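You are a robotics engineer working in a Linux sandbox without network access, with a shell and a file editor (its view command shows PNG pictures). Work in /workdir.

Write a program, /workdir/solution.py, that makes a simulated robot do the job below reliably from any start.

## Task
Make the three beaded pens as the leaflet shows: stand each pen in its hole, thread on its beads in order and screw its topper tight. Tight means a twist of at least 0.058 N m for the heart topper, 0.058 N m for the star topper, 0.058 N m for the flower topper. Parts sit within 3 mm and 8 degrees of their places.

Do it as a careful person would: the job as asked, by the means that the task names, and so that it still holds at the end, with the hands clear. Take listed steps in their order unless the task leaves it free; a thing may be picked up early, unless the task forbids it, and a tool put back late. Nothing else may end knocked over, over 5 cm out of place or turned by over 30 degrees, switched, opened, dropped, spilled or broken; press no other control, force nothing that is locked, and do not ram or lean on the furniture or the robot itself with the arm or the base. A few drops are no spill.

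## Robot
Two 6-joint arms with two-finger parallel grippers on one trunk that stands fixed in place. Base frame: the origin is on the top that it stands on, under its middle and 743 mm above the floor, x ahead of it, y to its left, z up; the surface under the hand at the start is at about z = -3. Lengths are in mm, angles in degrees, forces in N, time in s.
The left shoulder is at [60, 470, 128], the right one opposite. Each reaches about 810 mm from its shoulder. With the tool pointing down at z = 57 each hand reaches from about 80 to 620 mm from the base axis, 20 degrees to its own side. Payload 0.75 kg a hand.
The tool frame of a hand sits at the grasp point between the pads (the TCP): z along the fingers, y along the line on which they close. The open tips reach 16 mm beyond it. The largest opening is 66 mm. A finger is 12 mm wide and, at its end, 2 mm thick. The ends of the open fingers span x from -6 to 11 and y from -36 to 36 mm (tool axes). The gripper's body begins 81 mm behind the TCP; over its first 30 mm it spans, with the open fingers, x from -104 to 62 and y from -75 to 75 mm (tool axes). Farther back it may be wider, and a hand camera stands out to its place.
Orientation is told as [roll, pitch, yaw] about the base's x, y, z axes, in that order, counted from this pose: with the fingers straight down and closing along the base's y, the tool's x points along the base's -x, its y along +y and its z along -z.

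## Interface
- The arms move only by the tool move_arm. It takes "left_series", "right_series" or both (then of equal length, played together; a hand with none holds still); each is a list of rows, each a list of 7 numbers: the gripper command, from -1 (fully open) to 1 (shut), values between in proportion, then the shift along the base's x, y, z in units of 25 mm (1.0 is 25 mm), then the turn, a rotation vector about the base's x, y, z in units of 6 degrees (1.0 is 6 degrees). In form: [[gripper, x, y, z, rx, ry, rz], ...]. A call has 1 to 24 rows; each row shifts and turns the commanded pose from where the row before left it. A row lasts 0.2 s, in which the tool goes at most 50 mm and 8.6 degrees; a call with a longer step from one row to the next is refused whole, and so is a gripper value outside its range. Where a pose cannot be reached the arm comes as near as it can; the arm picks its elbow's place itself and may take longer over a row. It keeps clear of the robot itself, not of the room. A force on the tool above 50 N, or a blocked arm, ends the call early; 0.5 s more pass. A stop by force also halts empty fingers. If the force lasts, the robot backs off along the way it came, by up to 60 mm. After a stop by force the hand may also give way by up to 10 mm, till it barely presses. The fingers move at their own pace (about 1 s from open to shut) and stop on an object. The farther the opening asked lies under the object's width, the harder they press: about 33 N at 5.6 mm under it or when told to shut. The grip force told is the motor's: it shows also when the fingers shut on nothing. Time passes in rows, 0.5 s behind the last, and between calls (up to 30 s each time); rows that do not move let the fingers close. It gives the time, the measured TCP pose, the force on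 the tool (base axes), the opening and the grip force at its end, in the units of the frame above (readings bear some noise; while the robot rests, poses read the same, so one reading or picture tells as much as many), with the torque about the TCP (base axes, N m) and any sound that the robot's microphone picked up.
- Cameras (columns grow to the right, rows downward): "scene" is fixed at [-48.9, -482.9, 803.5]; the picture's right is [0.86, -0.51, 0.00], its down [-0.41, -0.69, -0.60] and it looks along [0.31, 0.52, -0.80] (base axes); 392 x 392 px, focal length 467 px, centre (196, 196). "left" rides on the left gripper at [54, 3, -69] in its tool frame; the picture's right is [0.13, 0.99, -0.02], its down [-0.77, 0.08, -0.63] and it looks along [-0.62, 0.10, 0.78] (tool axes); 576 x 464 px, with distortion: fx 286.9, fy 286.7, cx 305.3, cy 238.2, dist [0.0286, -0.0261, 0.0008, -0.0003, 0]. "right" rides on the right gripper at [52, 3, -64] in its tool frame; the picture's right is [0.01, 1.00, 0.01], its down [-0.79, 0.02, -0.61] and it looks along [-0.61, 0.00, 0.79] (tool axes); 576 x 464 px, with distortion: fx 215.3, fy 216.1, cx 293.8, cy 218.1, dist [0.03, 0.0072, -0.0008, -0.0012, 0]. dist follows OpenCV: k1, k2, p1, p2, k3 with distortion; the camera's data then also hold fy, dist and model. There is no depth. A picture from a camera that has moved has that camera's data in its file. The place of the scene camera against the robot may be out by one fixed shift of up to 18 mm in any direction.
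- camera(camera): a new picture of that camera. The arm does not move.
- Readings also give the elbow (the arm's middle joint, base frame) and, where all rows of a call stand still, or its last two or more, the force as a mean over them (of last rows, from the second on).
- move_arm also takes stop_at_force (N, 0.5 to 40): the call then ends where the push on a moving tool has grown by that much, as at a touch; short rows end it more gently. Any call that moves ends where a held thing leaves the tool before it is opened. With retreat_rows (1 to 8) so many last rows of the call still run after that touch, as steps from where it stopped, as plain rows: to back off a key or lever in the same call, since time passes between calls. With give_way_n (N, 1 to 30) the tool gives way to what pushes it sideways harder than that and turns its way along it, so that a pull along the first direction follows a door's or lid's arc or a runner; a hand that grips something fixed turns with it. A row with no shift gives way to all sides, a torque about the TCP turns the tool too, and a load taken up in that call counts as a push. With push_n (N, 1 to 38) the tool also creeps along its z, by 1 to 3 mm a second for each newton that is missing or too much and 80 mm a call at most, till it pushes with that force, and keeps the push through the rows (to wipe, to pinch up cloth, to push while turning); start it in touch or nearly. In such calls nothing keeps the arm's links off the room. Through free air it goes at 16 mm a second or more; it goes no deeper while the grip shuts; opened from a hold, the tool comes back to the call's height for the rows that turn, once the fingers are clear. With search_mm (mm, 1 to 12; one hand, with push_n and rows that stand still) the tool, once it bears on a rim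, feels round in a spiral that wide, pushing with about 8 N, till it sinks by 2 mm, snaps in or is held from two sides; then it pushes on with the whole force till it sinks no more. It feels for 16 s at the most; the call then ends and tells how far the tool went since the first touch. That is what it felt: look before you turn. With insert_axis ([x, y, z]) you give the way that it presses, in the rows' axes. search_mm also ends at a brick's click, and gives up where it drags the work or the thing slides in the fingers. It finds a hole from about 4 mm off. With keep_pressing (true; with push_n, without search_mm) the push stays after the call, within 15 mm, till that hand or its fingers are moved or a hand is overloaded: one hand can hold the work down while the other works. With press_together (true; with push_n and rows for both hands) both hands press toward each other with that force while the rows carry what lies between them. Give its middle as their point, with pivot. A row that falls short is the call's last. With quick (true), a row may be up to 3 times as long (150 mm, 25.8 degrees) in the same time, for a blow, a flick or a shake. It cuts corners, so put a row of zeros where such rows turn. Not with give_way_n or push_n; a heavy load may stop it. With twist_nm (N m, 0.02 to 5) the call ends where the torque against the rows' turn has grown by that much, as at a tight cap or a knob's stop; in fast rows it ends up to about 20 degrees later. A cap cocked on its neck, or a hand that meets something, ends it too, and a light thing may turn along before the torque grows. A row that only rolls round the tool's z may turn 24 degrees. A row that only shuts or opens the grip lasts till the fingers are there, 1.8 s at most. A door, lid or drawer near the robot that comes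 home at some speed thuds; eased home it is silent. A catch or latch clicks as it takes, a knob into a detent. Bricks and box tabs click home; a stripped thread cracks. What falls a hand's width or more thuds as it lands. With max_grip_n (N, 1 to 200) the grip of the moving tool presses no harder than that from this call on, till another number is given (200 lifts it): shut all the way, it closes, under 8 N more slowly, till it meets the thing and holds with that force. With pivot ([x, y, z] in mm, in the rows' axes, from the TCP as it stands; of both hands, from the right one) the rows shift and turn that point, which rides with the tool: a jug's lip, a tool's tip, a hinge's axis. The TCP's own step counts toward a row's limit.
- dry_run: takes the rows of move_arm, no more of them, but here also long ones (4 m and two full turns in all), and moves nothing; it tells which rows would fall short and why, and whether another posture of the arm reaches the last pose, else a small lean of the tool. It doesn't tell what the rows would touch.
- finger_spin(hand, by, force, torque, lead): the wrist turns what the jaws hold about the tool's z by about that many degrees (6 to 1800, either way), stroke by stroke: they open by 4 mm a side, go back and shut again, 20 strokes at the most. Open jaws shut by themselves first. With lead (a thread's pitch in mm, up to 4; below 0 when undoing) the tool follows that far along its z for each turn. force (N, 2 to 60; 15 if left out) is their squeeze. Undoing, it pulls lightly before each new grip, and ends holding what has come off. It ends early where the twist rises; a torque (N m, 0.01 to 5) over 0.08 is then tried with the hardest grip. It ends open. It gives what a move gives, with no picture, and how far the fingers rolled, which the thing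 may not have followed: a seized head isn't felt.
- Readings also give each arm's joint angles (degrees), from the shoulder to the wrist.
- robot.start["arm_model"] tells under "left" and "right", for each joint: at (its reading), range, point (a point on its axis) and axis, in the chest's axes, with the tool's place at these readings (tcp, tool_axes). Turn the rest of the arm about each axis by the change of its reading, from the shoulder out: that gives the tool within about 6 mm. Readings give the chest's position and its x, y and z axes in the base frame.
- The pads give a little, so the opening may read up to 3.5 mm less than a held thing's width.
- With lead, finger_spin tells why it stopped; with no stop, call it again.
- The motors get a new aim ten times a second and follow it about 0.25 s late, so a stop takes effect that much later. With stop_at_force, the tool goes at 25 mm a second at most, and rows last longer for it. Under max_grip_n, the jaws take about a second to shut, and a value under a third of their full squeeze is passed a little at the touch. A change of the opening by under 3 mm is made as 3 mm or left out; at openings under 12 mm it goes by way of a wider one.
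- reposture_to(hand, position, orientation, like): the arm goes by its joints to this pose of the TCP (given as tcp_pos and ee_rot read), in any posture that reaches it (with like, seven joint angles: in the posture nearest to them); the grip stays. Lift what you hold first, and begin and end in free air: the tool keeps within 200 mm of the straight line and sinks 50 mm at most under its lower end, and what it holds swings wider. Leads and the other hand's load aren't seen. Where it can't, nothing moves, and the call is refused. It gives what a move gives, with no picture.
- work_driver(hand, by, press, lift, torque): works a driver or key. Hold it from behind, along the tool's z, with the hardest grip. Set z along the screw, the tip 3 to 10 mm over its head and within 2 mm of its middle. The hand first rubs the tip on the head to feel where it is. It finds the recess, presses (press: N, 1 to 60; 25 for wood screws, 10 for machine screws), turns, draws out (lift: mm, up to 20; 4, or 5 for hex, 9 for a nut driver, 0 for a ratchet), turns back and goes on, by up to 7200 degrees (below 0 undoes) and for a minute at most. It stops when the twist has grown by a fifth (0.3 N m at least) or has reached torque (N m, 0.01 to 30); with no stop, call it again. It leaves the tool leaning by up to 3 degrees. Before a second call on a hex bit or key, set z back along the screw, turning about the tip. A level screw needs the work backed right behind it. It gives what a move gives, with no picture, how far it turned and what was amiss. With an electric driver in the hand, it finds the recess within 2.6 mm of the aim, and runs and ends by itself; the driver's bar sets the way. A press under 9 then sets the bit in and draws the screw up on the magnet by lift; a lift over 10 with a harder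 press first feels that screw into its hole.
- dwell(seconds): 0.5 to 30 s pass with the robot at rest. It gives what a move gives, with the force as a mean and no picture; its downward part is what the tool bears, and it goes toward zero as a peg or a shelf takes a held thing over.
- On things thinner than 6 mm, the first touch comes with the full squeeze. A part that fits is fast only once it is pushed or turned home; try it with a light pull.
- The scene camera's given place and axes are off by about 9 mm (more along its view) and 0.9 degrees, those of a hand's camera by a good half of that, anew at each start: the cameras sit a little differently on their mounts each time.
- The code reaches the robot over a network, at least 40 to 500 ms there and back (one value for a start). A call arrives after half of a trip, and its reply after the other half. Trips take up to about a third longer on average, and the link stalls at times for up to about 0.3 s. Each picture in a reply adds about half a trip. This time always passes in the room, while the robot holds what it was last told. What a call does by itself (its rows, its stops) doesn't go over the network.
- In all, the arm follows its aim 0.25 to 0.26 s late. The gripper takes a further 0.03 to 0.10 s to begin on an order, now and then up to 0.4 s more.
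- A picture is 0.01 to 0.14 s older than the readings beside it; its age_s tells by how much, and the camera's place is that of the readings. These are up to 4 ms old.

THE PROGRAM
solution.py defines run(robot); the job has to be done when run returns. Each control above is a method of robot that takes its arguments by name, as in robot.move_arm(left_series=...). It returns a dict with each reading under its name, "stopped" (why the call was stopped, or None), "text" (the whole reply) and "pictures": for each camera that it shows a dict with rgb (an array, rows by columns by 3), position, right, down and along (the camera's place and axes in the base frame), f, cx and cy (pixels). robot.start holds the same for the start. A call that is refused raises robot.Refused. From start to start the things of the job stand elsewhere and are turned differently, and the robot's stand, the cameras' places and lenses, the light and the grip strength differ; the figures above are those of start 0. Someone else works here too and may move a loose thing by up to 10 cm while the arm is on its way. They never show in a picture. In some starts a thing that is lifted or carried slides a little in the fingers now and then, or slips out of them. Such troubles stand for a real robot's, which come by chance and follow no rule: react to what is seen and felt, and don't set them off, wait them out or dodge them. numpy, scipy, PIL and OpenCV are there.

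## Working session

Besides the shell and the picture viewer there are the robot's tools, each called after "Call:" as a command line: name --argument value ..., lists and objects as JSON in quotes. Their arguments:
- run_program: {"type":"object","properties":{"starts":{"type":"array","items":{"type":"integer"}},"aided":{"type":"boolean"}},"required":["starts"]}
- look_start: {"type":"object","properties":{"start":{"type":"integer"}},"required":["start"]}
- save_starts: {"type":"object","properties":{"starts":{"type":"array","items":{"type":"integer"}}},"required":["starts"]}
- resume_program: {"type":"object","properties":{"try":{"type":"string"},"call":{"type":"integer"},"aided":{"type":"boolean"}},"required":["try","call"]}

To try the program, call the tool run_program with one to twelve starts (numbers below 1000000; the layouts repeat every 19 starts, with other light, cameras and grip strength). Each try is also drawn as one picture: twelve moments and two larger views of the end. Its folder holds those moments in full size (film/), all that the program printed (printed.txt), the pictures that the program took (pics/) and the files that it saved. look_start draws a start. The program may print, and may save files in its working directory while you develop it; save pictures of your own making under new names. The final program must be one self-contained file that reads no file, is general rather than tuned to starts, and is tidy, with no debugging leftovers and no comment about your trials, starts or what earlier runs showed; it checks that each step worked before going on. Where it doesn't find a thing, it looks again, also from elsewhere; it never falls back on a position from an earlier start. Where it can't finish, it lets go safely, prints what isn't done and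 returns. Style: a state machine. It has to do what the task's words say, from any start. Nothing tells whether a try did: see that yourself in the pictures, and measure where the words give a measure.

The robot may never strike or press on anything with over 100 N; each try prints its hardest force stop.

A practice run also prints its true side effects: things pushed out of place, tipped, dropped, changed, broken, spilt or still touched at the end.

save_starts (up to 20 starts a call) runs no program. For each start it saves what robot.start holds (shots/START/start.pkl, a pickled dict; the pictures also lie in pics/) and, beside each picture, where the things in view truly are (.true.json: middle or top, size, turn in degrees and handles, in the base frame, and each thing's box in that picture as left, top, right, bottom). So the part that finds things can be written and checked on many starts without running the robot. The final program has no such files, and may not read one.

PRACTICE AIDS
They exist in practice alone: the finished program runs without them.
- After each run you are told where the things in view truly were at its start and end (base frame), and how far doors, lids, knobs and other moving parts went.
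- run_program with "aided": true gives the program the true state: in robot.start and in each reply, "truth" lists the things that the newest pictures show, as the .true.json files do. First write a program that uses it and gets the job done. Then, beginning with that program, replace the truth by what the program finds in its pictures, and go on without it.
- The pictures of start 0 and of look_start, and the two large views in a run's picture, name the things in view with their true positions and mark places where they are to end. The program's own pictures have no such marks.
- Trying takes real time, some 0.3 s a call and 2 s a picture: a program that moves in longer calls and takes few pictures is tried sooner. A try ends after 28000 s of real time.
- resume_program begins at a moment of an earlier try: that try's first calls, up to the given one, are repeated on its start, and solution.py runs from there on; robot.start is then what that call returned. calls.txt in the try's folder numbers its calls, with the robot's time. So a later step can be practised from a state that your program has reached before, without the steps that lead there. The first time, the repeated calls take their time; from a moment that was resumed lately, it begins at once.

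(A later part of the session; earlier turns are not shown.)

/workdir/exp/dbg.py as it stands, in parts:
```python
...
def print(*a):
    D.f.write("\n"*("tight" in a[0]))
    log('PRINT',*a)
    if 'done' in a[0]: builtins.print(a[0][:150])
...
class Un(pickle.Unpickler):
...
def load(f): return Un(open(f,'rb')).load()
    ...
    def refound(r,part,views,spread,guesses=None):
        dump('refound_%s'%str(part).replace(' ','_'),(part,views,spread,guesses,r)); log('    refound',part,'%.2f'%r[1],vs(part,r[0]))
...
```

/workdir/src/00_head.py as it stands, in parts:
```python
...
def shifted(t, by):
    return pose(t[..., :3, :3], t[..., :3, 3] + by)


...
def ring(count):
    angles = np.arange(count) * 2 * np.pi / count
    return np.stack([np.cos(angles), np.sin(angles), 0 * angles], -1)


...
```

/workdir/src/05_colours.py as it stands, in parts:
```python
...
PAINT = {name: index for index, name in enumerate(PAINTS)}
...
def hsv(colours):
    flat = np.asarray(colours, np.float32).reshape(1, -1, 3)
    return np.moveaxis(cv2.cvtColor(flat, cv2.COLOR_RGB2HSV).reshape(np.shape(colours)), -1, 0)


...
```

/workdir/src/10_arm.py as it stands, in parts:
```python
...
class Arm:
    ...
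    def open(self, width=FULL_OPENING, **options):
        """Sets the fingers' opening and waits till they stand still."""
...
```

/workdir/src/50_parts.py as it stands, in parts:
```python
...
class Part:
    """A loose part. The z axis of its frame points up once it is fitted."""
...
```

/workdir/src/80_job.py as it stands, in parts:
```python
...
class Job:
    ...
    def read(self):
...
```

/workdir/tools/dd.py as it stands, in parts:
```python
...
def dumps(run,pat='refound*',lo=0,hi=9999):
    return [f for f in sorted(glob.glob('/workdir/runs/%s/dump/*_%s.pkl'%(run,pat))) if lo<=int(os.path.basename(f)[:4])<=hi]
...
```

```bash
cd /workdir && cat src/20_camera.py src/30_fit.py; cat exp/dbg.py tools/dd.py
```

```text
# --------------------------------------------------------------------------- cameras

def camera_pose(picture):
    axes = np.array([picture["right"], picture["down"], picture["along"]], float).T
    return pose(Rotation.from_matrix(axes).as_matrix(), picture["position"])


class View:
    """A hand camera's picture with the true pose of the camera and of the tool."""

    def __init__(self, picture, arm):
        self.arm, self.opening = arm, arm.opening
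        self.rgb = np.ascontiguousarray(picture["rgb"], np.uint8)
        self.focal = np.array([picture["f"], picture.get("fy", picture["f"])])
        self.centre = np.array([picture["cx"], picture["cy"]]) - 0.5
        self.distortion = np.array(picture.get("dist", np.zeros(5)), float)
        self.read_joints, self.read_pose = arm.read_joints(), camera_pose(picture)
        self.hiding = Room()
        self.locate()

    def locate(self):
        arm = self.arm
        self.pose = arm.correction(self.read_joints) @ self.read_pose @ arm.mount
        self.tool = self.pose @ inverse(arm.eye)
        self.place, self.clear = self.pose[:3, 3], None

    def amended(self, shift=np.zeros(3), balls=()):
        """The same view, taken from a slightly different place or with more balls in its way."""
        view = copy.copy(self)
        view.pose, view.tool, view.place = shifted(self.pose, shift), shifted(self.tool, shift), self.place + shift
        view.hiding = copy.copy(self.hiding)
        view.hiding.balls = np.concatenate([self.hiding.balls, *balls])
        return view

    def distort(self, flat):
        k1, k2, p1, p2, k3 = self.distortion
        x, y = flat[..., 0], flat[..., 1]
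        r = np.minimum(x * x + y * y, 4.0)
        bend = np.stack([2 * p1 * x * y + p2 * (r + 2 * x * x), p1 * (r + 2 * y * y) + 2 * p2 * x * y], -1)
        return flat * (1 + r * (k1 + r * (k2 + r * k3)))[..., None] + bend * (r < 4)[..., None]

    def flatten(self, pixels):
        """Pixels as points of the undistorted plane at unit distance."""
        seen = (np.asarray(pixels, float) - self.centre) / self.focal
        flat = seen
        for _ in range(12):
            flat = flat + 0.8 * (seen - self.distort(flat))
        return flat

    def project(self, points):
        local = (np.asarray(points, float) - self.place) @ self.pose[:3, :3]
        flat = local[..., :2] / np.maximum(local[..., 2:], 1e-3)
        return np.clip(self.distort(np.clip(flat, -20, 20)) * self.focal + self.centre, -1e4, 1e4)

    def rays(self, pixels):
        flat = self.flatten(pixels)
        return unit(np.concatenate([flat, np.ones_like(flat[..., :1])], -1)) @ self.pose[:3, :3].T

    def clear_of_fingers(self, margin):
        """Mask of the pixels that lie more than margin from the hand's own fingers."""
        mask = np.ones(self.rgb.shape[:2], np.uint8)
        for side, piece in itertools.product((1, -1), (FINGER, CARRIAGE)):
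            corners = (piece + EY * self.opening / 2) * [1, side, 1]
            outline = cv2.convexHull(self.project(apply(self.tool, corners)).round().astype(np.int32))
            cv2.fillConvexPoly(mask, outline, 0)
            cv2.polylines(mask, [outline], True, 0, 2 * margin + 1)
        return mask > 0

    def shows(self, pixels):
        """Whether pixels lie within the picture and off the fingers."""
        if self.clear is None:
            self.clear = np.pad(self.clear_of_fingers(3)[2:-2, 2:-2], 2)
        height, width = self.clear.shape
        spots = np.clip(np.round(pixels), 0, [width - 1, height - 1]).astype(int)
        return self.clear[spots[..., 1], spots[..., 0]]

    def sees(self, points):
        """Whether points are in the picture, with no finger, box or ball of self.hiding before them."""
        pixels = self.project(points)
        between = np.abs((points - self.tool[:3, 3]) @ self.tool[:3, 1]) < self.opening / 2 + 1.5
        inside = np.all((pixels > 2) & (pixels < np.array(self.rgb.shape[1::-1]) - 3), -1)
        return (self.shows(pixels) | between & inside) & ~self.hiding.hides(self.place, points)

    def grain(self, points):
        """The size of a pixel at points."""
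        return np.maximum((points - self.place) @ self.pose[:3, 2], 20) / self.focal[0]

    def likeness(self, colours, paints):
        return likeness(colours, self.arm.palette[paints])

    def colours(self, pixels):
        """White-balanced colours at pixels."""
        grid = np.asarray(pixels, np.float32).reshape(-1, np.shape(pixels)[-2], 2)
        seen = cv2.remap(self.rgb, grid, None, cv2.INTER_LINEAR, borderMode=cv2.BORDER_REPLICATE)
        return seen.reshape(np.shape(pixels)[:-1] + (3,)) * self.arm.gains

    def on_plane(self, pixels, point, normal=EZ):
        rays = self.rays(pixels)
        return self.place + rays * ((point - self.place) @ normal / (rays @ normal))[..., None]


def meet(origins, rays, groups=None, weights=1.0):
    """The point nearest to a bundle of rays, or one such point for each group of them."""
    index = np.zeros(len(rays), int) if groups is None else groups
    pull = (np.eye(3) - rays[:, :, None] * rays[:, None, :]) * np.reshape(weights, (-1, 1, 1))
    a, b = np.zeros((index.max() + 1, 3, 3)), np.zeros((index.max() + 1, 3))
    np.add.at(a, index, pull + 1e-8 * np.eye(3))
    np.add.at(b, index, (pull @ origins[..., None])[..., 0] + 1e-8 * (origins + 300 * rays))
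    points = np.linalg.solve(a + 1e-12 * np.eye(3), b[..., None])[..., 0]
    return points[0] if groups is None else points


class Calibration:
    """Bundle adjustment of both arms' joint offsets and camera mounts on natural features."""

    PRIOR = np.tile(np.r_[np.radians([1.5, 0.5, 0.7, 3, 2, 4]),             # joint offsets
                          [5] * 3, [0.5 * DEG] * 3,                         # camera on the hand
                          [2] * 3, [0.3 * DEG] * 3], 2)                     # arm on the table
    READING = np.r_[0.12, 0.12, 0.12, np.radians([0.05, 0.05, 0.05])]
    PIXEL = 0.5

    def __init__(self, arms):
        self.arms, self.views, self.spots, self.looks, self.links = arms, [], [], [], []
        self.values = np.zeros(len(self.PRIOR))
        self.points = np.zeros((0, 3))
        self.spread = np.diag(self.PRIOR ** 2)
        self.sift = cv2.SIFT_create(1500, contrastThreshold=0.02, enable_precise_upscale=True)

    def add(self, view):
        grey = cv2.cvtColor(view.rgb, cv2.COLOR_RGB2GRAY)
        grey = cv2.convertScaleAbs(grey, alpha=230 / max(np.percentile(grey, 98), 60))
        keys, looks = self.sift.detectAndCompute(grey, view.clear_of_fingers(9).astype(np.uint8))
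        if len(keys) < 20:
            return
        spots = view.flatten([key.pt for key in keys])
        looks = np.sqrt(looks / looks.sum(1, keepdims=True))
        starts = np.cumsum([0] + [len(s) for s in self.spots])
        for other, known, known_looks, start in zip(self.views, self.spots, self.looks, starts):
            if view.pose[:3, 2] @ other.pose[:3, 2] > 0.3:
                mine, theirs = self.match(spots, looks, known, known_looks,
                                          other.pose[:3, :3].T @ view.pose[:3, :3])
                self.links.append(np.c_[starts[-1] + mine, start + theirs])
        self.views.append(view)
        self.spots.append(spots)
        self.looks.append(looks)

    @staticmethod
    def match(spots, looks, known, known_looks, expected_turn):
        likeness = looks @ known_looks.T
        rows, best = np.arange(len(looks)), likeness.argmax(1)
        mutual, first = likeness.argmax(0)[best] == rows, likeness[rows, best]
        likeness[rows, best] = 0
        good = rows[mutual & (1 - first < 0.6 * (1 - likeness.max(1)))]
        if len(good) >= 15:
            essential, agree = cv2.findEssentialMat(spots[good], known[best[good]], np.eye(3),
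                                                    cv2.USAC_MAGSAC, 0.999, 0.004)
            if essential is not None and agree.sum() >= 12:
                turns = np.array(cv2.decomposeEssentialMat(essential[:3])[:2])
                if norm(turn_vector(turns @ expected_turn.T)).min() < 14 * DEG:
                    good = good[agree.ravel() > 0]
                    return good, best[good]
        return rows[:0], rows[:0]

    def predicted(self, values):
        """Hands a set of values to the arms and returns the views' poses under them."""
        poses = np.zeros((len(self.views), 4, 4))
        for arm, own in zip(self.arms, values.reshape(2, -1)):
            pivot = pose(place=arm.links.shoulder)
            arm.offsets, arm.mount = own[:6].copy(), pose(turn(own[9:12]), own[6:9])
            arm.base = pivot @ pose(turn(own[15:]), own[12:15]) @ inverse(pivot)
            which = [i for i, view in enumerate(self.views) if view.arm is arm]
            joints = np.array([self.views[i].read_joints for i in which])
            read = np.array([self.views[i].read_pose for i in which])
            poses[which] = arm.correction(joints) @ read @ arm.mount
        return poses

    @staticmethod
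    def difference(a, b):
        return np.c_[a[:, :3, 3] - b[:, :3, 3], turn_vector(a[:, :3, :3] @ transposed(b[:, :3, :3]))].ravel()

    def step(self, poses, points, seen_in, seen_point, spots, softness):
        """One Gauss-Newton step; returns new poses and points and the pixel errors before it."""
        n, m, k = len(poses), len(points), len(self.values)
        focal = np.array([view.focal[0] for view in self.views])[seen_in]
        back = transposed(poses[seen_in, :3, :3])
        away = points[seen_point] - poses[seen_in, :3, 3]
        local = (back @ away[..., None])[..., 0]
        depth = np.maximum(local[:, 2:], 5)
        miss = (local[:, :2] / depth - spots) * focal[:, None]
        weight = (local[:, 2] > 5) / np.hypot(1, norm(miss) / softness) / self.PIXEL
        by_point = np.concatenate([np.eye(2) / depth[..., None], (-local[:, :2] / depth ** 2)[..., None]], 2)
        by_point = by_point @ back * (focal * weight)[:, None, None]
        by_pose = np.concatenate([-by_point, by_point @ skew(away)], 2)
        weighted = (miss * weight[:, None])[..., None]

        def gathered(blocks, index, count):
            total = np.zeros((count,) + blocks.shape[1:])
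            np.add.at(total, index, blocks)
            return total

        def spread_out(blocks):
            rows, columns = np.broadcast_arrays(6 * seen_in[:, None, None] + np.arange(6)[:, None],
                                                3 * seen_point[:, None, None] + np.arange(3))
            return sparse.csr_matrix((blocks.ravel(), (rows.ravel(), columns.ravel())), (6 * n, 3 * m))

        stiffness = gathered(transposed(by_point) @ by_point, seen_point, m)
        give = np.linalg.inv(stiffness * (1 + 1e-6 * np.eye(3)) + 1e-7 * np.eye(3))
        point_pull = gathered(transposed(by_point) @ weighted, seen_point, m).ravel()
        coupling = transposed(by_pose) @ by_point
        joined, eased = spread_out(coupling), spread_out(coupling @ give[seen_point])
        model = self.predicted(self.values)
        slopes = np.stack([self.difference(self.predicted(self.values + e), model)
                           for e in np.eye(k) * 1e-5], 1) / 1e-5
        noise = np.tile(self.READING, n)
        gap = self.difference(poses, model) / noise
        tie = np.c_[np.eye(6 * n), -slopes] / noise[:, None]
        system, pull = tie.T @ tie, tie.T @ gap
        system[:-k, :-k] += (sparse.block_diag(gathered(transposed(by_pose) @ by_pose, seen_in, n))
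                               - eased @ joined.T).toarray()
        pull[:-k] += gathered(transposed(by_pose) @ weighted, seen_in, n).ravel() - eased @ point_pull
        system[-k:, -k:] += np.diag(self.PRIOR ** -2)
        pull[-k:] += self.values / self.PRIOR ** 2
        spread = np.linalg.inv(system)
        change = -spread @ pull
        self.values, self.spread = self.values + change[-k:], spread[-k:, -k:]
        moves = change[:-k].reshape(n, 6)
        points = points - (give @ (point_pull + joined.T @ change[:-k]).reshape(m, 3, 1))[..., 0]
        return pose(turn(moves[:, 3:]) @ poses[:, :3, :3], poses[:, :3, 3] + moves[:, :3]), points, norm(miss)

    def solve(self):
        """Fits the offsets and hands them to the arms and their views."""
        spots, links = np.concatenate(self.spots), np.concatenate(self.links)
        graph = sparse.coo_matrix((np.ones(len(links)), links.T), (len(spots), len(spots)))
        track = connected_components(graph, directed=False)[1]
        seen_in = np.repeat(np.arange(len(self.views)), [len(s) for s in self.spots])
        keep = np.bincount(track)[track] >= 2
        poses = self.predicted(self.values)
        for softness, limit in ((20, 1e9), (8, 1e9), (3, 12), (1.5, 4), (0.8, 1.5), (0.5, 1.0)):
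            spots, seen_in, track = spots[keep], seen_in[keep], np.unique(track[keep], return_inverse=True)[1]
            rays = (poses[seen_in, :3, :3] @ unit(np.c_[spots, np.ones(len(spots))])[..., None])[..., 0]
            points = meet(poses[seen_in, :3, 3], rays, track)
            for _ in range(4):
                poses, points, errors = self.step(poses, points, seen_in, track, spots, softness)
            keep = errors < limit
        self.points = points[np.bincount(track[keep], minlength=len(points)) >= 3]
        self.errors, self.poses = errors, poses
        self.predicted(self.values)
        for view in self.views:
            view.locate()


# --------------------------------------------------------------------------- fitting shapes to pictures

class Outline(NamedTuple):
    """Points on a shape's edges as one camera sees them."""

    points: np.ndarray
    outward: np.ndarray     # normals of the planes in which the camera's rays graze the edges
    seen: np.ndarray
    paints: np.ndarray      # what lies on the inner side

    @staticmethod
    def of(points, outward, seen=True, paint="any"):
        points, outward = np.broadcast_arrays(points, outward)
        shape = points.shape[:-1]
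        return Outline(points, outward, np.broadcast_to(seen, shape), np.full(shape, PAINT[paint]))

    @staticmethod
    def joined(outlines):
        return Outline(*(np.concatenate(field, axis) for field, axis in zip(zip(*outlines), (-2, -2, -1, -1))))

    def placed(self, frames, scale):
        axes = transposed(frames[..., :3, :3])
        return self._replace(points=scale * self.points @ axes + frames[..., None, :3, 3], outward=self.outward @ axes)

    def shifted(self, by):
        return self._replace(points=self.points + by)

    def only(self, which):
        return self._replace(seen=self.seen & which)


def eye_in(frames, scale, view):
    """The camera's place in a shape's own frame and size, shaped to go with rows of points."""
    return (view.place - frames[..., None, :3, 3]) @ frames[..., :3, :3] / scale


def rim(eye, points, tangents, outward, seen=True, paint="any"):
    """Sharp edges; outward only tells which side is the outer one."""
    normals = unit(np.cross(tangents, points - eye))
    return Outline.of(points, normals * np.where(dot(normals, outward) < 0, -1, 1)[..., None], seen, paint)


def circle(eye, middle, radius, count, outward=0.0, paint="any"):
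    spokes = ring(count)
    return rim(eye, middle + radius * spokes, np.cross(EZ, spokes), spokes + outward, True, paint)


def rectangle(eye, half, height, count):
    """A level rectangle, and which of its sides face the camera."""
    sides = np.repeat(ring(4), count, 0)
    tangents = np.cross(EZ, sides)
    points = (sides + tangents * np.tile(np.linspace(-0.94, 0.94, count), 4)[:, None]) * [*half, 0] + height * EZ
    return rim(eye, points, tangents, sides), dot(eye - points, sides) > 0


def flanks(eye, heights, radii, paint="any"):
    """Both flanks of something round the z axis."""
    heights, radii = (np.repeat(column, 2)[:, None] for column in np.broadcast_arrays(heights, radii))
    toward = eye * [1, 1, 0]
    near = np.minimum(radii / norm(toward)[..., None], 0.9)
    outward = unit(toward) * near + np.cross(EZ, unit(toward)) * np.sqrt(1 - near ** 2) * np.resize([1, -1], radii.shape)
    return Outline.of(heights * EZ + radii * outward, outward, near[..., 0] < 0.6, paint)


def nudged(frames, values):
    """Frames shifted and turned in their own axes."""
    return frames @ pose(turn(values[..., 3:6]), values[..., :3])


def crosses_box(start, ends, half):
    """Whether the lines from start to ends pass through a box round the origin."""
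    with np.errstate(divide="ignore", invalid="ignore"):
        a, b = (-half - start) / (ends - start), (half - start) / (ends - start)
    return np.maximum(np.minimum(a, b).max(-1), 0) < np.minimum(np.maximum(a, b).min(-1), 1)


def crosses_balls(start, ends, balls):
    """Whether the lines from start to ends pass through any of some balls on their way."""
    centres, length = balls[:, :3] - start, norm(ends - start)[..., None]
    along = (ends - start) / length @ centres.T
    return np.any((along > 0) & (along < length + balls[:, 3]) & (dot(centres, centres) - along ** 2 < balls[:, 3] ** 2), -1)


def contrast(inner, outer):
    change = inner - outer
    return norm(change - 0.5 * change.mean(-1, keepdims=True))


def both_sides(profiles):
    """The mean colours just before and just behind each step of some profiles."""
    return ((profiles[:, :-6] + 2 * profiles[:, 1:-5] + 2 * profiles[:, 2:-4]) / 5,
            (profiles[:, 6:] + 2 * profiles[:, 5:-1] + 2 * profiles[:, 4:-2]) / 5)


def edge_offsets(view, pixels, normals, paints, reach):
    """Where along its normal each outline pixel finds an edge, and how clear that edge is."""
    steps = np.arange(-reach - 2, reach + 2.01, 0.5)
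    colours = view.colours(pixels[:, None] + normals[:, None] * steps[:, None])
    light = colours ** 2.2      # only in linear light does blur leave an edge in its place
    light *= np.ptp(colours, axis=1, keepdims=True) / (np.ptp(light, axis=1, keepdims=True) + 1e-6)
    inner, outer = both_sides(colours)
    strength, rise, offsets = contrast(inner, outer), contrast(*both_sides(light)), steps[3:-3]
    suits = ndimage.maximum_filter1d(view.likeness(inner, paints[:, None]), 3, origin=1)
    score = (np.sqrt(strength) * np.exp(-0.5 * (offsets / reach) ** 2)
             * (0.15 + suits) * (1.5 - view.likeness(outer, paints[:, None])))
    peak = (rise[:, 1:-1] >= rise[:, :-2]) & (rise[:, 1:-1] > rise[:, 2:])
    rows, best = np.arange(len(pixels)), (score[:, 1:-1] * peak).argmax(1) + 1
    before, top, after = (rise[rows, best + k] for k in (-1, 0, 1))
    between = np.clip((after - before) / np.maximum(4 * top - 2 * before - 2 * after, 1e-6), -0.5, 0.5)
    clear = ramp(strength[rows, best], 0.045, 0.05) * peak.any(1) * (0.3 + 0.7 * suits[rows, best])
    return offsets[best] + 0.5 * between, clear


class Fit:
    """Fits the free values of outline(values, view) to the edges in some views.

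    The values start at zero and are expected within about spread. share tells how much of the
    outline ends on an edge, and doubt how uncertain the values are.
    """

    def __init__(self, views, outline, spread, reaches=(5, 3, 2, 1.5)):
        spread = np.asarray(spread, float)
        self.values, self.share, self.count, self.doubt = np.zeros(len(spread)), 0.0, 0, spread
        for reach in reaches:
            found = [self.measure(view, outline, spread, reach) for view in views]
            slopes, offsets, clear = (np.concatenate(part) for part in zip(*found))
            if len(offsets) < 6:
                return
            change = np.zeros(len(spread))
            for softness in np.geomspace(1.5 * reach, max(0.35 * reach, 0.7), 5):
                weights = clear / (1 + ((offsets - slopes @ change) / softness) ** 2) ** 2
                system = slopes.T * weights @ slopes + np.eye(len(spread))
                change = np.linalg.solve(system, slopes.T * weights @ offsets - self.values / spread)
            self.values = self.values + change * spread
            agreeing = clear * (np.abs(offsets - slopes @ change) < 1.0)
            self.share, self.count = agreeing.mean(), agreeing.sum()
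            self.doubt = np.sqrt(np.diag(np.linalg.inv(system))) * spread

    def measure(self, view, outline, spread, reach):
        points, outward, seen, paints = outline(self.values, view)
        seen = seen & view.sees(points)
        if not seen.any():
            return np.zeros((0, len(spread))), np.zeros(0), np.zeros(0)
        points, outward = points[seen], outward[seen]
        pixels = view.project(points)
        along = unit(view.project(points + 0.05 * unit(np.cross(outward, points - view.place))) - pixels)
        normals = unit(across(view.project(points + 0.05 * outward) - pixels, along))
        moved = [outline(self.values + step, view).points[seen] for step in np.diag(spread) * 1e-4]
        slopes = dot(view.project(np.array(moved)) - pixels, normals).T / 1e-4
        offsets, clear = edge_offsets(view, pixels, normals, paints[seen], reach)
        return slopes, offsets, clear



# ======================= development only
import json,resource,pickle,time,os,sys,traceback,builtins
np.set_printoptions(suppress=True,linewidth=200,precision=1)
G=globals()
class D: maps={}; n=0; t=0; truth=[]; pics={}; d=None; job=None; f=None; robot=None; cpu=0
def log(*a): builtins.print('%4d %6.0f'%(D.n,D.t),*a,file=D.f,flush=True)
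def print(*a):
    D.f.write("\n"*("tight" in a[0]))
    log('PRINT',*a)
    if 'done' in a[0]: builtins.print(a[0][:150])
class Tap:
    def __init__(s,r): s.r=r; s.start=r.start; s.Refused=r.Refused; s.take(r.start)
    def take(s,rep):
        D.t=rep.get('t',D.t)
        if rep.get('truth'): D.truth=rep['truth']
        for t in rep.get('truth') or []:
            if t['name']=='pen stand': D.stand=t
        for h,p in (rep.get('pictures') or {}).items():
            p['rgb']=np.ascontiguousarray(p['rgb'],np.uint8); D.pics[hash(p['rgb'][::37,::41].tobytes())]=os.path.abspath('pics/%03d_%s.png'%(D.n,h))
    def __getattr__(s,n):
        def f(**kw):
            rep=getattr(s.r,n)(**kw); D.n+=1; s.take(rep)
            ex={k:v for k,v in rep.items() if k[:4] not in('left','righ','ches','t','text','pict','trut','scen') and k!='stops so far' and v}
            if ex: log('  reply',n,ex)
            return rep
        return f
class Pk(pickle.Pickler):
    def persistent_id(s,o):
        if isinstance(o,type) and G.get(o.__name__) is o and o.__module__==Job.__module__: return ('g',o.__name__)
        if isinstance(o,Tap): return ('robot',0)
        if isinstance(o,cv2.SIFT): return ('sift',0)
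        if isinstance(o,np.ndarray) and o.ndim==3 and o.dtype==np.uint8: return ('pic',D.pics.get(hash(o[::37,::41].tobytes())))
        if isinstance(o,np.ndarray) and o.shape==(464,576): return ('none',0)
        if isinstance(o,Calibration) and D.job.build: return ('none',0)
class Un(pickle.Unpickler):
    def persistent_load(s,p):
        k,v=p
        if k=='pic':
            if not v: return None
            r=os.path.dirname(os.path.dirname(v))
            if r not in D.maps:
                C=[int(l.split()[0]) for l in open(r+'/calls.txt') if 'camera' in l]; P=sorted((p for p in os.listdir(r+'/pics') if p.endswith('png') and int(p.split('_')[0])),key=lambda p:int(p.split('_')[0]))
                D.maps[r]=dict(zip(C[::-1],P[::-1]))
            im=cv2.imread(r+'/pics/'+D.maps[r].get(int(os.path.basename(v).split('_')[0]),'x'))
            if im is None: return None
            im=im[:,:,::-1].copy(); D.pics[hash(im[::37,::41].tobytes())]=v; return im
        return G[v] if k=='g' else D.robot if k=='robot' else None
def dump(name,o):
    os.makedirs('dump',exist_ok=True)
    with open('dump/%04d_%s.pkl'%(D.n,name),'wb') as f: Pk(f).dump(o)
def load(f): return Un(open(f,'rb')).load()
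def vs(part,frame=None):
    frame=part.frame if frame is None else frame
    if frame is None or isinstance(part,Hole): return ''
    c=part.at({'Pen':71.15,'Bead':0}.get(type(part).__name__,16.5 if part.colour=='red' else 17.9),frame)
    o='%s tilt %.0f'%(c,angle_between(frame[:3,2],EZ)/DEG)
    T=[t for t in D.truth if t['name']==str(part)]
    if T and D.d is not None:
        t=min(T,key=lambda t:norm(t['centre']+D.d-c)); o+=' | err %s tilt %s'%(c-t['centre']-D.d,t['tilt'])
    return o
def wrap(owner,name,after=None,before=None):
    f=G[name] if owner is None else getattr(owner,name)
    def g(*a,**k):
        if before: before(*a,**k)
        r=f(*a,**k)
        if after: after(r,*a,**k)
        return r
    G.__setitem__(name,g) if owner is None else setattr(owner,name,g)
def instrument():
    for st in State:
        if st is State.DONE: continue
        def mk(st,f):
            def g(job):
                if job.scene and D.d is None and hasattr(D,'stand'):
                    k=job.scene.kit; t=D.stand; D.d=k.frame[:3,3]-[*t['centre'][:2],(t['centre'][2]+21*k.scale+sum(t['foot_top_z'])+42*k.scale)/3]
                if st.name not in('SURVEY','CHOOSE'):
                    dump('S_'+st.name,(job,D.d)); log(st.name,job.part or '','cpu %.0f mem %d'%(time.process_time(),resource.getrusage(0).ru_maxrss/1e3))
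                try: return f(job)
                except Setback: raise
                except Exception: log(traceback.format_exc()); raise
            return g
        setattr(Job,st.name.lower(),mk(st,getattr(Job,st.name.lower())))
    def refound(r,part,views,spread,guesses=None):
        dump('refound_%s'%str(part).replace(' ','_'),(part,views,spread,guesses,r)); log('    refound',part,'%.2f'%r[1],vs(part,r[0]))
    wrap(Part,'refound',refound)
    wrap(None,'checked_from_above',lambda r,sc,a,p:log('  above',vs(p)))
    wrap(None,'pick_up',lambda r,sc,p,g:log('  held',g.arm.opening,'exp %.1f'%g.width),lambda sc,p,g:log('  grasp',g.arm.side,'cost %.1f'%g.cost,'z',g.tool[:3,2],'y',g.tool[:3,1],'open %.0f'%g.opening,vs(p)))
    wrap(Fitting,'gauge',lambda r,f:log('  gauge depth %.1f aside %.1f slant %.1f'%(*r,f.slant()/DEG),f.watcher and f.watcher.side,vs(f.part)))
    wrap(Arm,'follow',lambda r,a,path:(D.jf.write(json.dumps([D.n,a.side,len(path),a.way_out is not None]+[np.round(np.degrees(x),3).tolist() for x in(path[0],path[-1],a.trim,a.heading*DEG,a.joints)])+'\n'),D.jf.flush()))
    wrap(Arm,'settle',lambda r,a,g,*k:log('  settled',a.tool[:3,3]-g[:3,3]))
    wrap(Arm,'shut_on',lambda r,a,w,*k:r or log('  shut',a.opening,'exp %.1f'%w))
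    wrap(Turning,'roll',lambda r,t,ang,press=0:ang>0 and (D.f.write(' %d'%round(100*r))),None)
    wrap(Turning,'regrip',lambda r,t:D.f.write(' |'))
def run(robot):
    D.f=open('log.txt','w'); D.jf=open('joints.txt','w'); instrument()
    if RESUME:
        D.n=int(os.path.basename(RESUME)[:4]); D.robot=Tap(robot); D.job,D.d=load(RESUME)
        if 'left_tcp_pos' in robot.start: D.job.body.reading=robot.start
        D.job.run(State[RESUME.split('_S_')[1][:-4]])
    else:
        D.robot=Tap(robot); D.job=Job(D.robot); D.job.run()
exec(open('/workdir/tools/dev.py').read())
_s=open('/workdir/exp/dbg.py').read(); exec(_s[:_s.index('def run(robot)')]); del print
def dumps(run,pat='refound*',lo=0,hi=9999):
    return [f for f in sorted(glob.glob('/workdir/runs/%s/dump/*_%s.pkl'%(run,pat))) if lo<=int(os.path.basename(f)[:4])<=hi]
def show(part,frame,v,size=None,px=220,text='',centre=None,dots=True):
    c=part.at(part.MIDDLE,frame) if centre is None else centre
    size=(size or {'Pen':190,'Bead':45,'Topper':70,'Hole':260}[type(part).__name__])/v.grain(c)
    im=draw(v,part.outline(frame,v),size,px/size,centre=c,show=dots)
    return label(im,text)
def picture(run,n):
    r='/workdir/runs/'+run
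    C=[int(l.split()[0]) for l in open(r+'/calls.txt') if 'camera' in l]; P=sorted((p for p in os.listdir(r+'/pics') if p.endswith('png') and int(p.split('_')[0])),key=lambda p:int(p.split('_')[0]))
    m=dict(zip(C[::-1],P[::-1])); f=r+'/pics/'+m[max(c for c in m if c<=n)]
    d=json.load(open(f[:-4]+'.json')); d['rgb']=cv2.imread(f)[:,:,::-1].copy(); d['side']=f.split('_')[-1][:-4]; return d
```

```bash
cd /workdir && cat tools/dev.py tools/see.py tools/ed.py; ls runs | tail -20; ls tools; df -h /workdir | tail -1
```

```text
"""offline helpers: loads src/*.py into this namespace"""
import glob,pickle,sys,time,os,json
for _f in sorted(glob.glob('/workdir/src/*.py')): exec(compile(open(_f).read(),_f,'exec'))
np.set_printoptions(suppress=True,linewidth=200,precision=2)
class FakeRobot:
    def __init__(s,start): s.start=start
def views_of(run,cal=None):
    """all hand views of a logged run, calibrated with the run's cal.pkl"""
    log=pickle.load(open(run+'/log.pkl','rb'))
    cal=cal or run+'/cal.pkl'
    c=pickle.load(open(cal,'rb')) if os.path.exists(cal) else None
    body=Body(FakeRobot(c['start'] if c else log[0][2])); arms=dict(zip(SIDES,body.arms)); V=[]
    if c:
        for h in SIDES: arms[h].offsets,arms[h].mount,arms[h].base=(c[h]+(np.eye(4),))[:3]
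    for n,kw,d,note in log:
        if 'left_tcp_pos' in d: body.reading=d
        if n=='camera' and kw['camera']!='scene':
            v=View(d['pictures'][kw['camera']],arms[kw['camera']]); v.note=note; v.truth=d.get('truth'); v.reading=body.reading; V.append(v)
    return log,arms,V
def sheet(ims,cols,name='/workdir/tmp/m.png',scale=1):
    ims=[cv2.resize(i if i.ndim==3 else np.dstack([i]*3),None,fx=scale,fy=scale,interpolation=cv2.INTER_CUBIC if scale>=1 else cv2.INTER_AREA) for i in ims]
    H=max(i.shape[0] for i in ims);W=max(i.shape[1] for i in ims)
    M=np.zeros((-(-len(ims)//cols)*H,cols*W,3),np.uint8)
    for k,i in enumerate(ims): M[k//cols*H:k//cols*H+i.shape[0],k%cols*W:k%cols*W+i.shape[1]]=i
    cv2.imwrite(name,M[:,:,::-1])
def ortho(v,origin,ex,ey,w,h,res):
    """picture resampled on a plane; origin at the middle, ex to the right, ey down"""
    a,b=np.meshgrid((np.arange(int(w/res))+.5)*res-w/2,(np.arange(int(h/res))+.5)*res-h/2)
    px=v.project(np.asarray(origin)+a[...,None]*np.asarray(ex)+b[...,None]*np.asarray(ey)).astype(np.float32)
    return cv2.remap(v.rgb,px[...,0],px[...,1],cv2.INTER_CUBIC)
def grid(im,w,h,res,step,x0=0,y0=0,sx=1,sy=1):
    im=im.copy();o=im.copy()
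    for t in np.arange(-(w/2//step)*step,w/2,step):
        u=int((t+w/2)/res);cv2.line(o,(u,0),(u,im.shape[0]),(0,255,255),1);cv2.putText(im,'%g'%(x0+sx*t),(u+1,10),0,0.33,(255,255,0))
    for t in np.arange(-(h/2//step)*step,h/2,step):
        u=int((t+h/2)/res);cv2.line(o,(0,u),(im.shape[1],u),(0,255,255),1);cv2.putText(im,'%g'%(y0+sy*t),(0,u-1),0,0.33,(255,255,0))
    return cv2.addWeighted(im,.78,o,.22,0)
def rd(k): return '/workdir/runs/%s_start%d'%('010' if k<10 else '011',k)
def all_truth(log):
    out=[]
    for n,kw,d,note in log:
        for t in d.get('truth') or []:
            if not any(o['name']==t['name'] and norm(np.subtract(o['centre'],t['centre']))<4 for o in out): out.append(t)
    return out
def survey(k):
    f='/workdir/tmp/sv_%d.pkl'%k; c=pickle.load(open(f,'rb')); log,arms,V=views_of(rd(k),f)
    kit=Kit.__new__(Kit);kit.__dict__.update(c['kit']);kit.board_frame=shifted(kit.frame,-EZ*42*kit.scale)
    for v in V: v.hiding=Room(boxes=[kit.stand_box(-1.5)])
    for a in arms.values(): kit.tune_colours(a,V)
    return arms,V,kit,c['points'],my_truth(all_truth(log),kit)
def my_truth(T,kit):
    st=[t for t in T if t['name']=='pen stand'][0]; d=kit.frame[:3,3]-[*st['centre'][:2],(st['centre'][2]+21*kit.scale+st['foot_top_z'][1]+st['foot_top_z'][0]+42*kit.scale)/3]
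    return [dict(t,centre=np.array(t['centre'])+d) for t in T if 'centre' in t]
def draw(v,outl,size=70,zoom=3,centre=None,show=True):
    """zoomed crop with outline points"""
    ok=outl.seen&v.sees(outl.points);px=v.project(outl.points);c=px[outl.seen].mean(0) if centre is None else v.project(centre)
    M=np.array([[-zoom,0,c[0]*zoom+size*zoom/2],[0,-zoom,c[1]*zoom+size*zoom/2]])
    im=cv2.warpAffine((v.rgb*v.arm.gains*230).clip(0,255).astype(np.uint8),M,(int(size*zoom),)*2,flags=cv2.INTER_CUBIC)
    if show:
        for p in px[ok]@M[:,:2].T+M[:,2]: cv2.circle(im,(int(p[0]*16),int(p[1]*16)),16,(0,255,0),-1,cv2.LINE_AA,4)
    return im
def label(im,t): cv2.putText(im,t,(2,12),0,.42,(0,0,0),3);cv2.putText(im,t,(2,12),0,.42,(255,255,0),1);return im

def fake_pose(a,q,opening=66):
    r=dict(a.body.reading); o=q-a.offsets; t=a.links.forward(o); h=a.side
    r.update({h+'_tcp_pos':t[:3,3],h+'_ee_rot':Rotation.from_matrix(t[:3,:3]@TOOL_DOWN).as_euler('xyz',degrees=True),h+'_joint angles':np.insert(np.degrees(o),2,0),h+'_gripper_width':opening}); a.body.reading=r
def scene_of(k):
    arms,V,kit,P,T=survey(k); d=pickle.load(open('/workdir/tmp/parts_%d.pkl'%k,'rb'))
    sc=Scene(list(arms.values()),kit,Leaflet(P,kit),d['clutter'])
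    for kind,c,f in d['parts']:
        p=globals()[kind](c,kit.scale); p.frame=f; sc.parts.append(p)
        if kind=='Pen': sc.balls.append(p.cradle_balls())
    for a in arms.values(): fake_pose(a,a.rest)
    return sc,d['recipe'],V,T
# see.py run pattern lo hi
exec(open('/workdir/tools/dd.py').read())
ims=[]
for f in dumps(sys.argv[1],'refound_'+sys.argv[2],*map(int,sys.argv[3:5])):
    part,views,spread,guesses,(frame,score)=load(f)
    for v in views[:3]:
        c=part.at(90,frame) if isinstance(part,Pen) and part.fitted_in else None
        ims.append(show(part,frame,v,text='%s %s %.2f'%(os.path.basename(f)[:4],v.arm.side[0],score),centre=c))
        if len(sys.argv)>5: ims.append(show(part,frame,v,centre=c,dots=False))
sheet(ims[:30],6)
def sub(p,old,new,count=1):
    p='/workdir/src/'+p if '/' not in p else p
    s=open(p).read(); assert old in s,(p,old); open(p,'w').write(s.replace(old,new,count))
def between(p,a,b,new):
    p='/workdir/src/'+p if '/' not in p else p
    s=open(p).read(); i=s.index(a); j=s.index(b,i) if b else len(s); open(p,'w').write(s[:i]+new+s[j:])
015_start0
016_start0
017_start0
018_start0
019_start0
020_start0
021_start0
022_start0
022_start1
022_start2
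022_start3
022_start4
022_start5
023_start0
024_start10
024_start11
024_start6
024_start7
024_start8
024_start9
dd.py
dev.py
ed.py
kinfit.py
mont.py
par.sh
pic.py
pr.sh
prep.py
see.py
servo.py
servo2.py
sfm.py
t_false.py
t_find.py
t_plan.py
/dev/vda        252G  5.0G   77G   7% /
```

```bash
cd /workdir && grep -n -B6 -A8 "heart topper is no longer" runs/024_start10/log.txt runs/024_start6/log.txt | cut -c1-220
```

```text
runs/024_start10/log.txt-499-1119   2311   settled [ 0.2 -0.3  0.3]
runs/024_start10/log.txt-500- 4 3 2 2 2 4 3 1 6 3 | 7 5 1 5 5 | 3 7 5 3 0 | 9 6 8 7 3 | 6 10 8 5 3 | 3 1 5 4 2 | 3 4 8 13 14 | 211189   2454 PRINT the star topper is tight at 0.10 N m
runs/024_start10/log.txt-501-1195   2468 LOCATE heart topper cpu 105 mem 311
runs/024_start10/log.txt-502-1202   2490     refound heart topper 0.84 [ 343.6 -107.3   12.8] tilt 91 | err [ 0.1 -1.4  0.6] tilt 90
runs/024_start10/log.txt-503-1202   2490 TAKE heart topper cpu 105 mem 311
runs/024_start10/log.txt-504-1202   2490   grasp right cost 2.1 z [-0.6  0.4 -0.7] y [ 0.5  0.8 -0. ] open 44 [ 343.6 -107.3   12.8] tilt 91 | err [ 0.1 -1.5  0.6] tilt 90
runs/024_start10/log.txt:505:1206   2506 PRINT take: the heart topper is no longer where it was
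runs/024_start10/log.txt-506-1206   2506 RECOVER heart topper cpu 107 mem 311
runs/024_start10/log.txt-507-1206   2506 LOCATE heart topper cpu 107 mem 311
runs/024_start10/log.txt-508-1213   2527     refound heart topper 0.86 [ 343.7 -107.4   12.8] tilt 91 | err [ 0.3 -1.6  0.6] tilt 90
runs/024_start10/log.txt-509-1213   2527 TAKE heart topper cpu 107 mem 311
runs/024_start10/log.txt-510-1213   2527   grasp right cost 5.8 z [-0.2  0.2 -1. ] y [ 0.7  0.7 -0. ] open 35 [ 343.7 -107.4   12.7] tilt 91 | err [ 0.3 -1.6  0.6] tilt 90
runs/024_start10/log.txt-511-1218   2543   above [ 343.7 -107.1   12.7] tilt 91 | err [ 0.2 -1.3  0.6] tilt 90
runs/024_start10/log.txt-512-1225   2558   settled [ 1.4 -0.4  0.8]
runs/024_start10/log.txt-513-1228   2563   held 25.8 exp 27.4
--
runs/024_start6/log.txt-332- 766   1482   settled [-0.4 -0.1 -0.2]
runs/024_start6/log.txt-333- 2 3 -1 5 -2 1 -2 1 -5 -3 | 0 6 7 6 2 | 5 3 4 4 2 | 5 2 0 2 0 | -1 5 2 4 4 | 4 2 -2 -3 1 | 5 12 14 10 830   1597 PRINT the star topper is tight at 0.11 N m
runs/024_start6/log.txt-334- 4 836   1610 LOCATE heart topper cpu 73 mem 319
runs/024_start6/log.txt-335- 843   1630     refound heart topper 0.83 [285.  -96.   11.3] tilt 90 | err [-0.3  0.9  0.3] tilt 90
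runs/024_start6/log.txt-336- 843   1630 TAKE heart topper cpu 73 mem 319
runs/024_start6/log.txt-337- 843   1630   grasp right cost 2.3 z [ 0.7 -0.  -0.7] y [-0. -1.  0.] open 44 [285.  -96.   11.3] tilt 90 | err [-0.3  0.9  0.3] tilt 90
runs/024_start6/log.txt:338: 848   1646 PRINT take: the heart topper is no longer where it was
runs/024_start6/log.txt-339- 848   1646 RECOVER heart topper cpu 73 mem 319
runs/024_start6/log.txt-340- 848   1646 LOCATE heart topper cpu 73 mem 319
runs/024_start6/log.txt-341- 855   1664     refound heart topper 0.82 [284.9 -95.8  11.7] tilt 89 | err [-0.4  1.1  0.7] tilt 90
runs/024_start6/log.txt-342- 855   1664 TAKE heart topper cpu 74 mem 319
runs/024_start6/log.txt-343- 855   1664   grasp right cost 3.2 z [ 0.5 -0.  -0.9] y [ 0.  1. -0.] open 44 [284.9 -95.9  11.7] tilt 89 | err [-0.4  1.1  0.7] tilt 90
runs/024_start6/log.txt-344- 858   1670   above [284.5 -96.1  11.7] tilt 89 | err [-0.8  0.8  0.7] tilt 90
runs/024_start6/log.txt-345- 859   1674   settled [-0.7  0.7  0.3]
runs/024_start6/log.txt-346- 862   1678   held 26.0 exp 27.6
```

```bash
cd /workdir && cat tools/pic.py; python3 tools/pic.py 024_start10:1206 024_start6:848 024_start6:858 024_start10:1218
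```

```text
# pic.py run:call ...
exec(open('/workdir/tools/dd.py').read())
sheet([label(picture(x.split(':')[0],int(x.split(':')[1]))['rgb'][::-1,::-1].copy(),x) for x in sys.argv[1:]],3,scale=.9)
```

View /workdir/tmp/m.png

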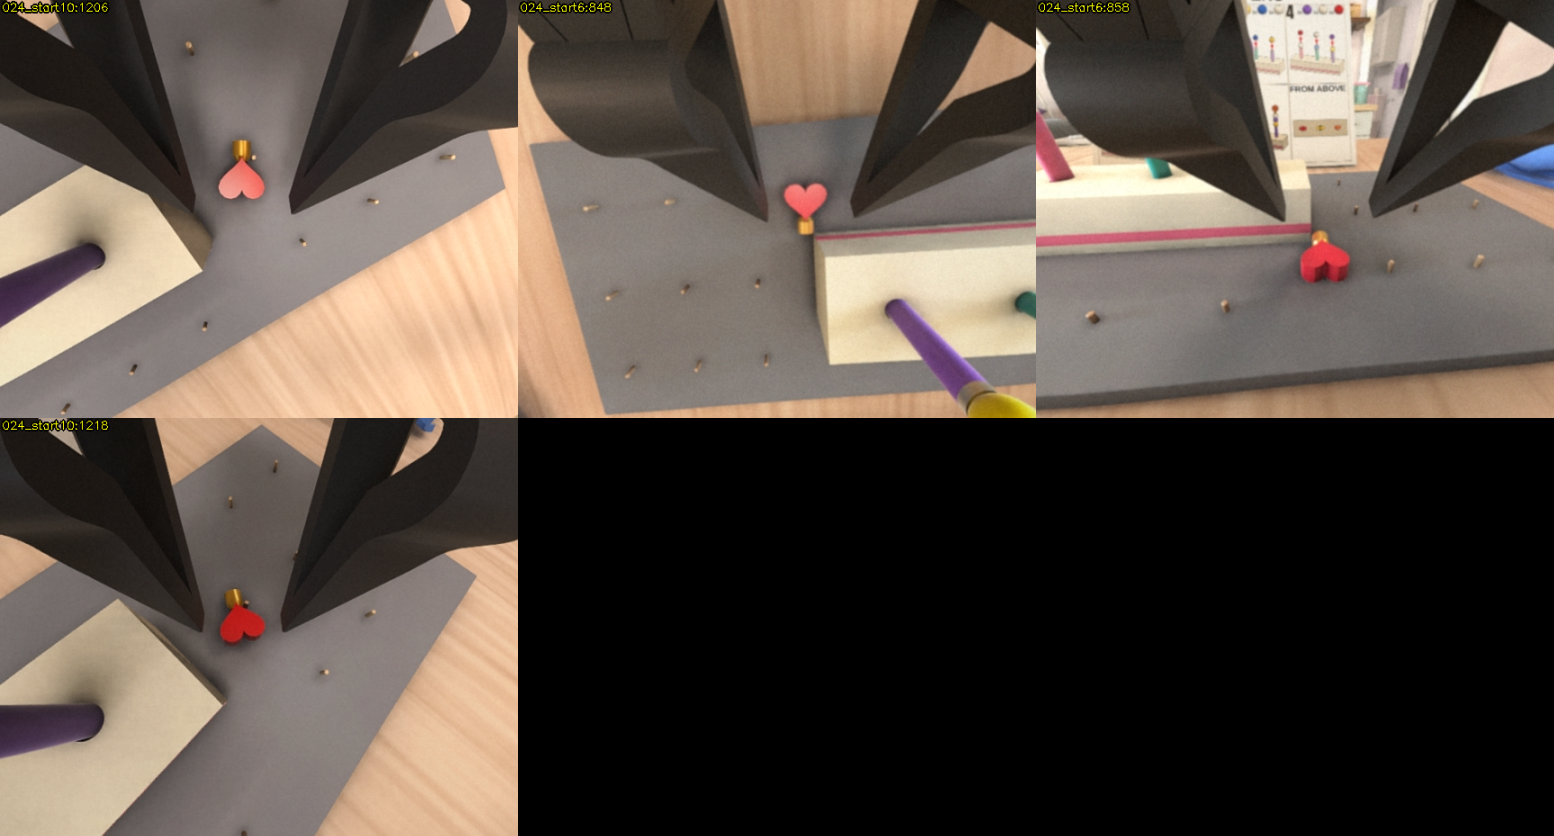

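```bash
cd /workdir && cat > tmp/t1.py <<'E'
exec(open('/workdir/tools/dd.py').read())
rng=np.random.default_rng(1)
for k in range(6,12):
    run='024_start%d'%k; out=[]
    for f in dumps(run,'refound_white*'):
        part,views,spread,guesses,(frame,score)=load(f)
        if spread[0]<3 or views[0].rgb is None: continue
        row=[]
        sats=[hsv(v.arm.table_colour)[1] for v in views]
        for rich in (0.22,None):
            for v in views: v.arm.palette[PAINT['white'],3]=rich or np.clip(0.72*hsv(v.arm.table_colour)[1],.22,.32)
            f0=part.frame; s=Part.refound(part,views,spread)[1]; e=[]
            for d in 26*ring(5):
                part.frame=shifted(f0,d); e.append(Part.refound(part,views,spread)[1])
            part.frame=f0; row+=[s,max(e)]
        print(k,os.path.basename(f)[:4],np.array(row),np.array(sats),flush=True)
E
python3 tmp/t1.py
```

```text
6 0268 [0.7 0.1 0.7 0.1] [0.3 0.3]
6 0343 [1.  0.2 1.  0.2] [0.3 0.3]
6 0436 [0.7 0.2 0.7 0.2] [0.3 0.3]
7 0256 [1.  0.2 1.  0.2] [0.4 0.4]
7 0341 [0.8 0.5 0.9 0.5] [0.4 0.4]
7 0343 [0.8 0.4 0.9 0.5] [0.4 0.4 0.4]
7 0422 [0.8 0.2 1.  0.1] [0.4 0.4]
8 0287 [0.7 0.3 0.7 0.3] [0.3 0.3]
8 0363 [0.6 0.2 0.6 0.2] [0.3 0.3]
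8 0440 [0.5 0.1 0.5 0.1] [0.3 0.3]
8 0486 [0.4 0.6 0.4 0.6] [0.3 0.3]
8 0500 [0.1 0.2 0.1 0.2] [0.3 0.3]
9 0267 [0.7 0.1 0.7 0.1] [0.3 0.3]
9 0422 [0.3 0.4 0.3 0.4] [0.3 0.3]
9 0427 [0.1 0.1 0.1 0.1] [0.3 0.3]
10 0334 [1.  0.2 1.  0.2] [0.1 0.1]
10 0425 [0.9 0.3 0.9 0.3] [0.3 0.3]
10 0789 [0.9 0.3 0.9 0.3] [0.3 0.3]
11 0281 [0.8 0.3 0.8 0.3] [0.3 0.3]
11 0283 [0.8 0.3 0.8 0.3] [0.3 0.3 0.3]
11 0285 [0.7 0.2 0.7 0.2] [0.3 0.3 0.3 0.3]
11 0288 [0.8 0.2 0.8 0.2] [0.3 0.3 0.3 0.3 0.3]
11 0304 [0.9 0.5 0.9 0.5] [0.3 0.3]
11 0407 [1.  0.3 1.  0.3] [0.3 0.3]
11 0495 [1.  0.3 1.  0.3] [0.3 0.3]
```

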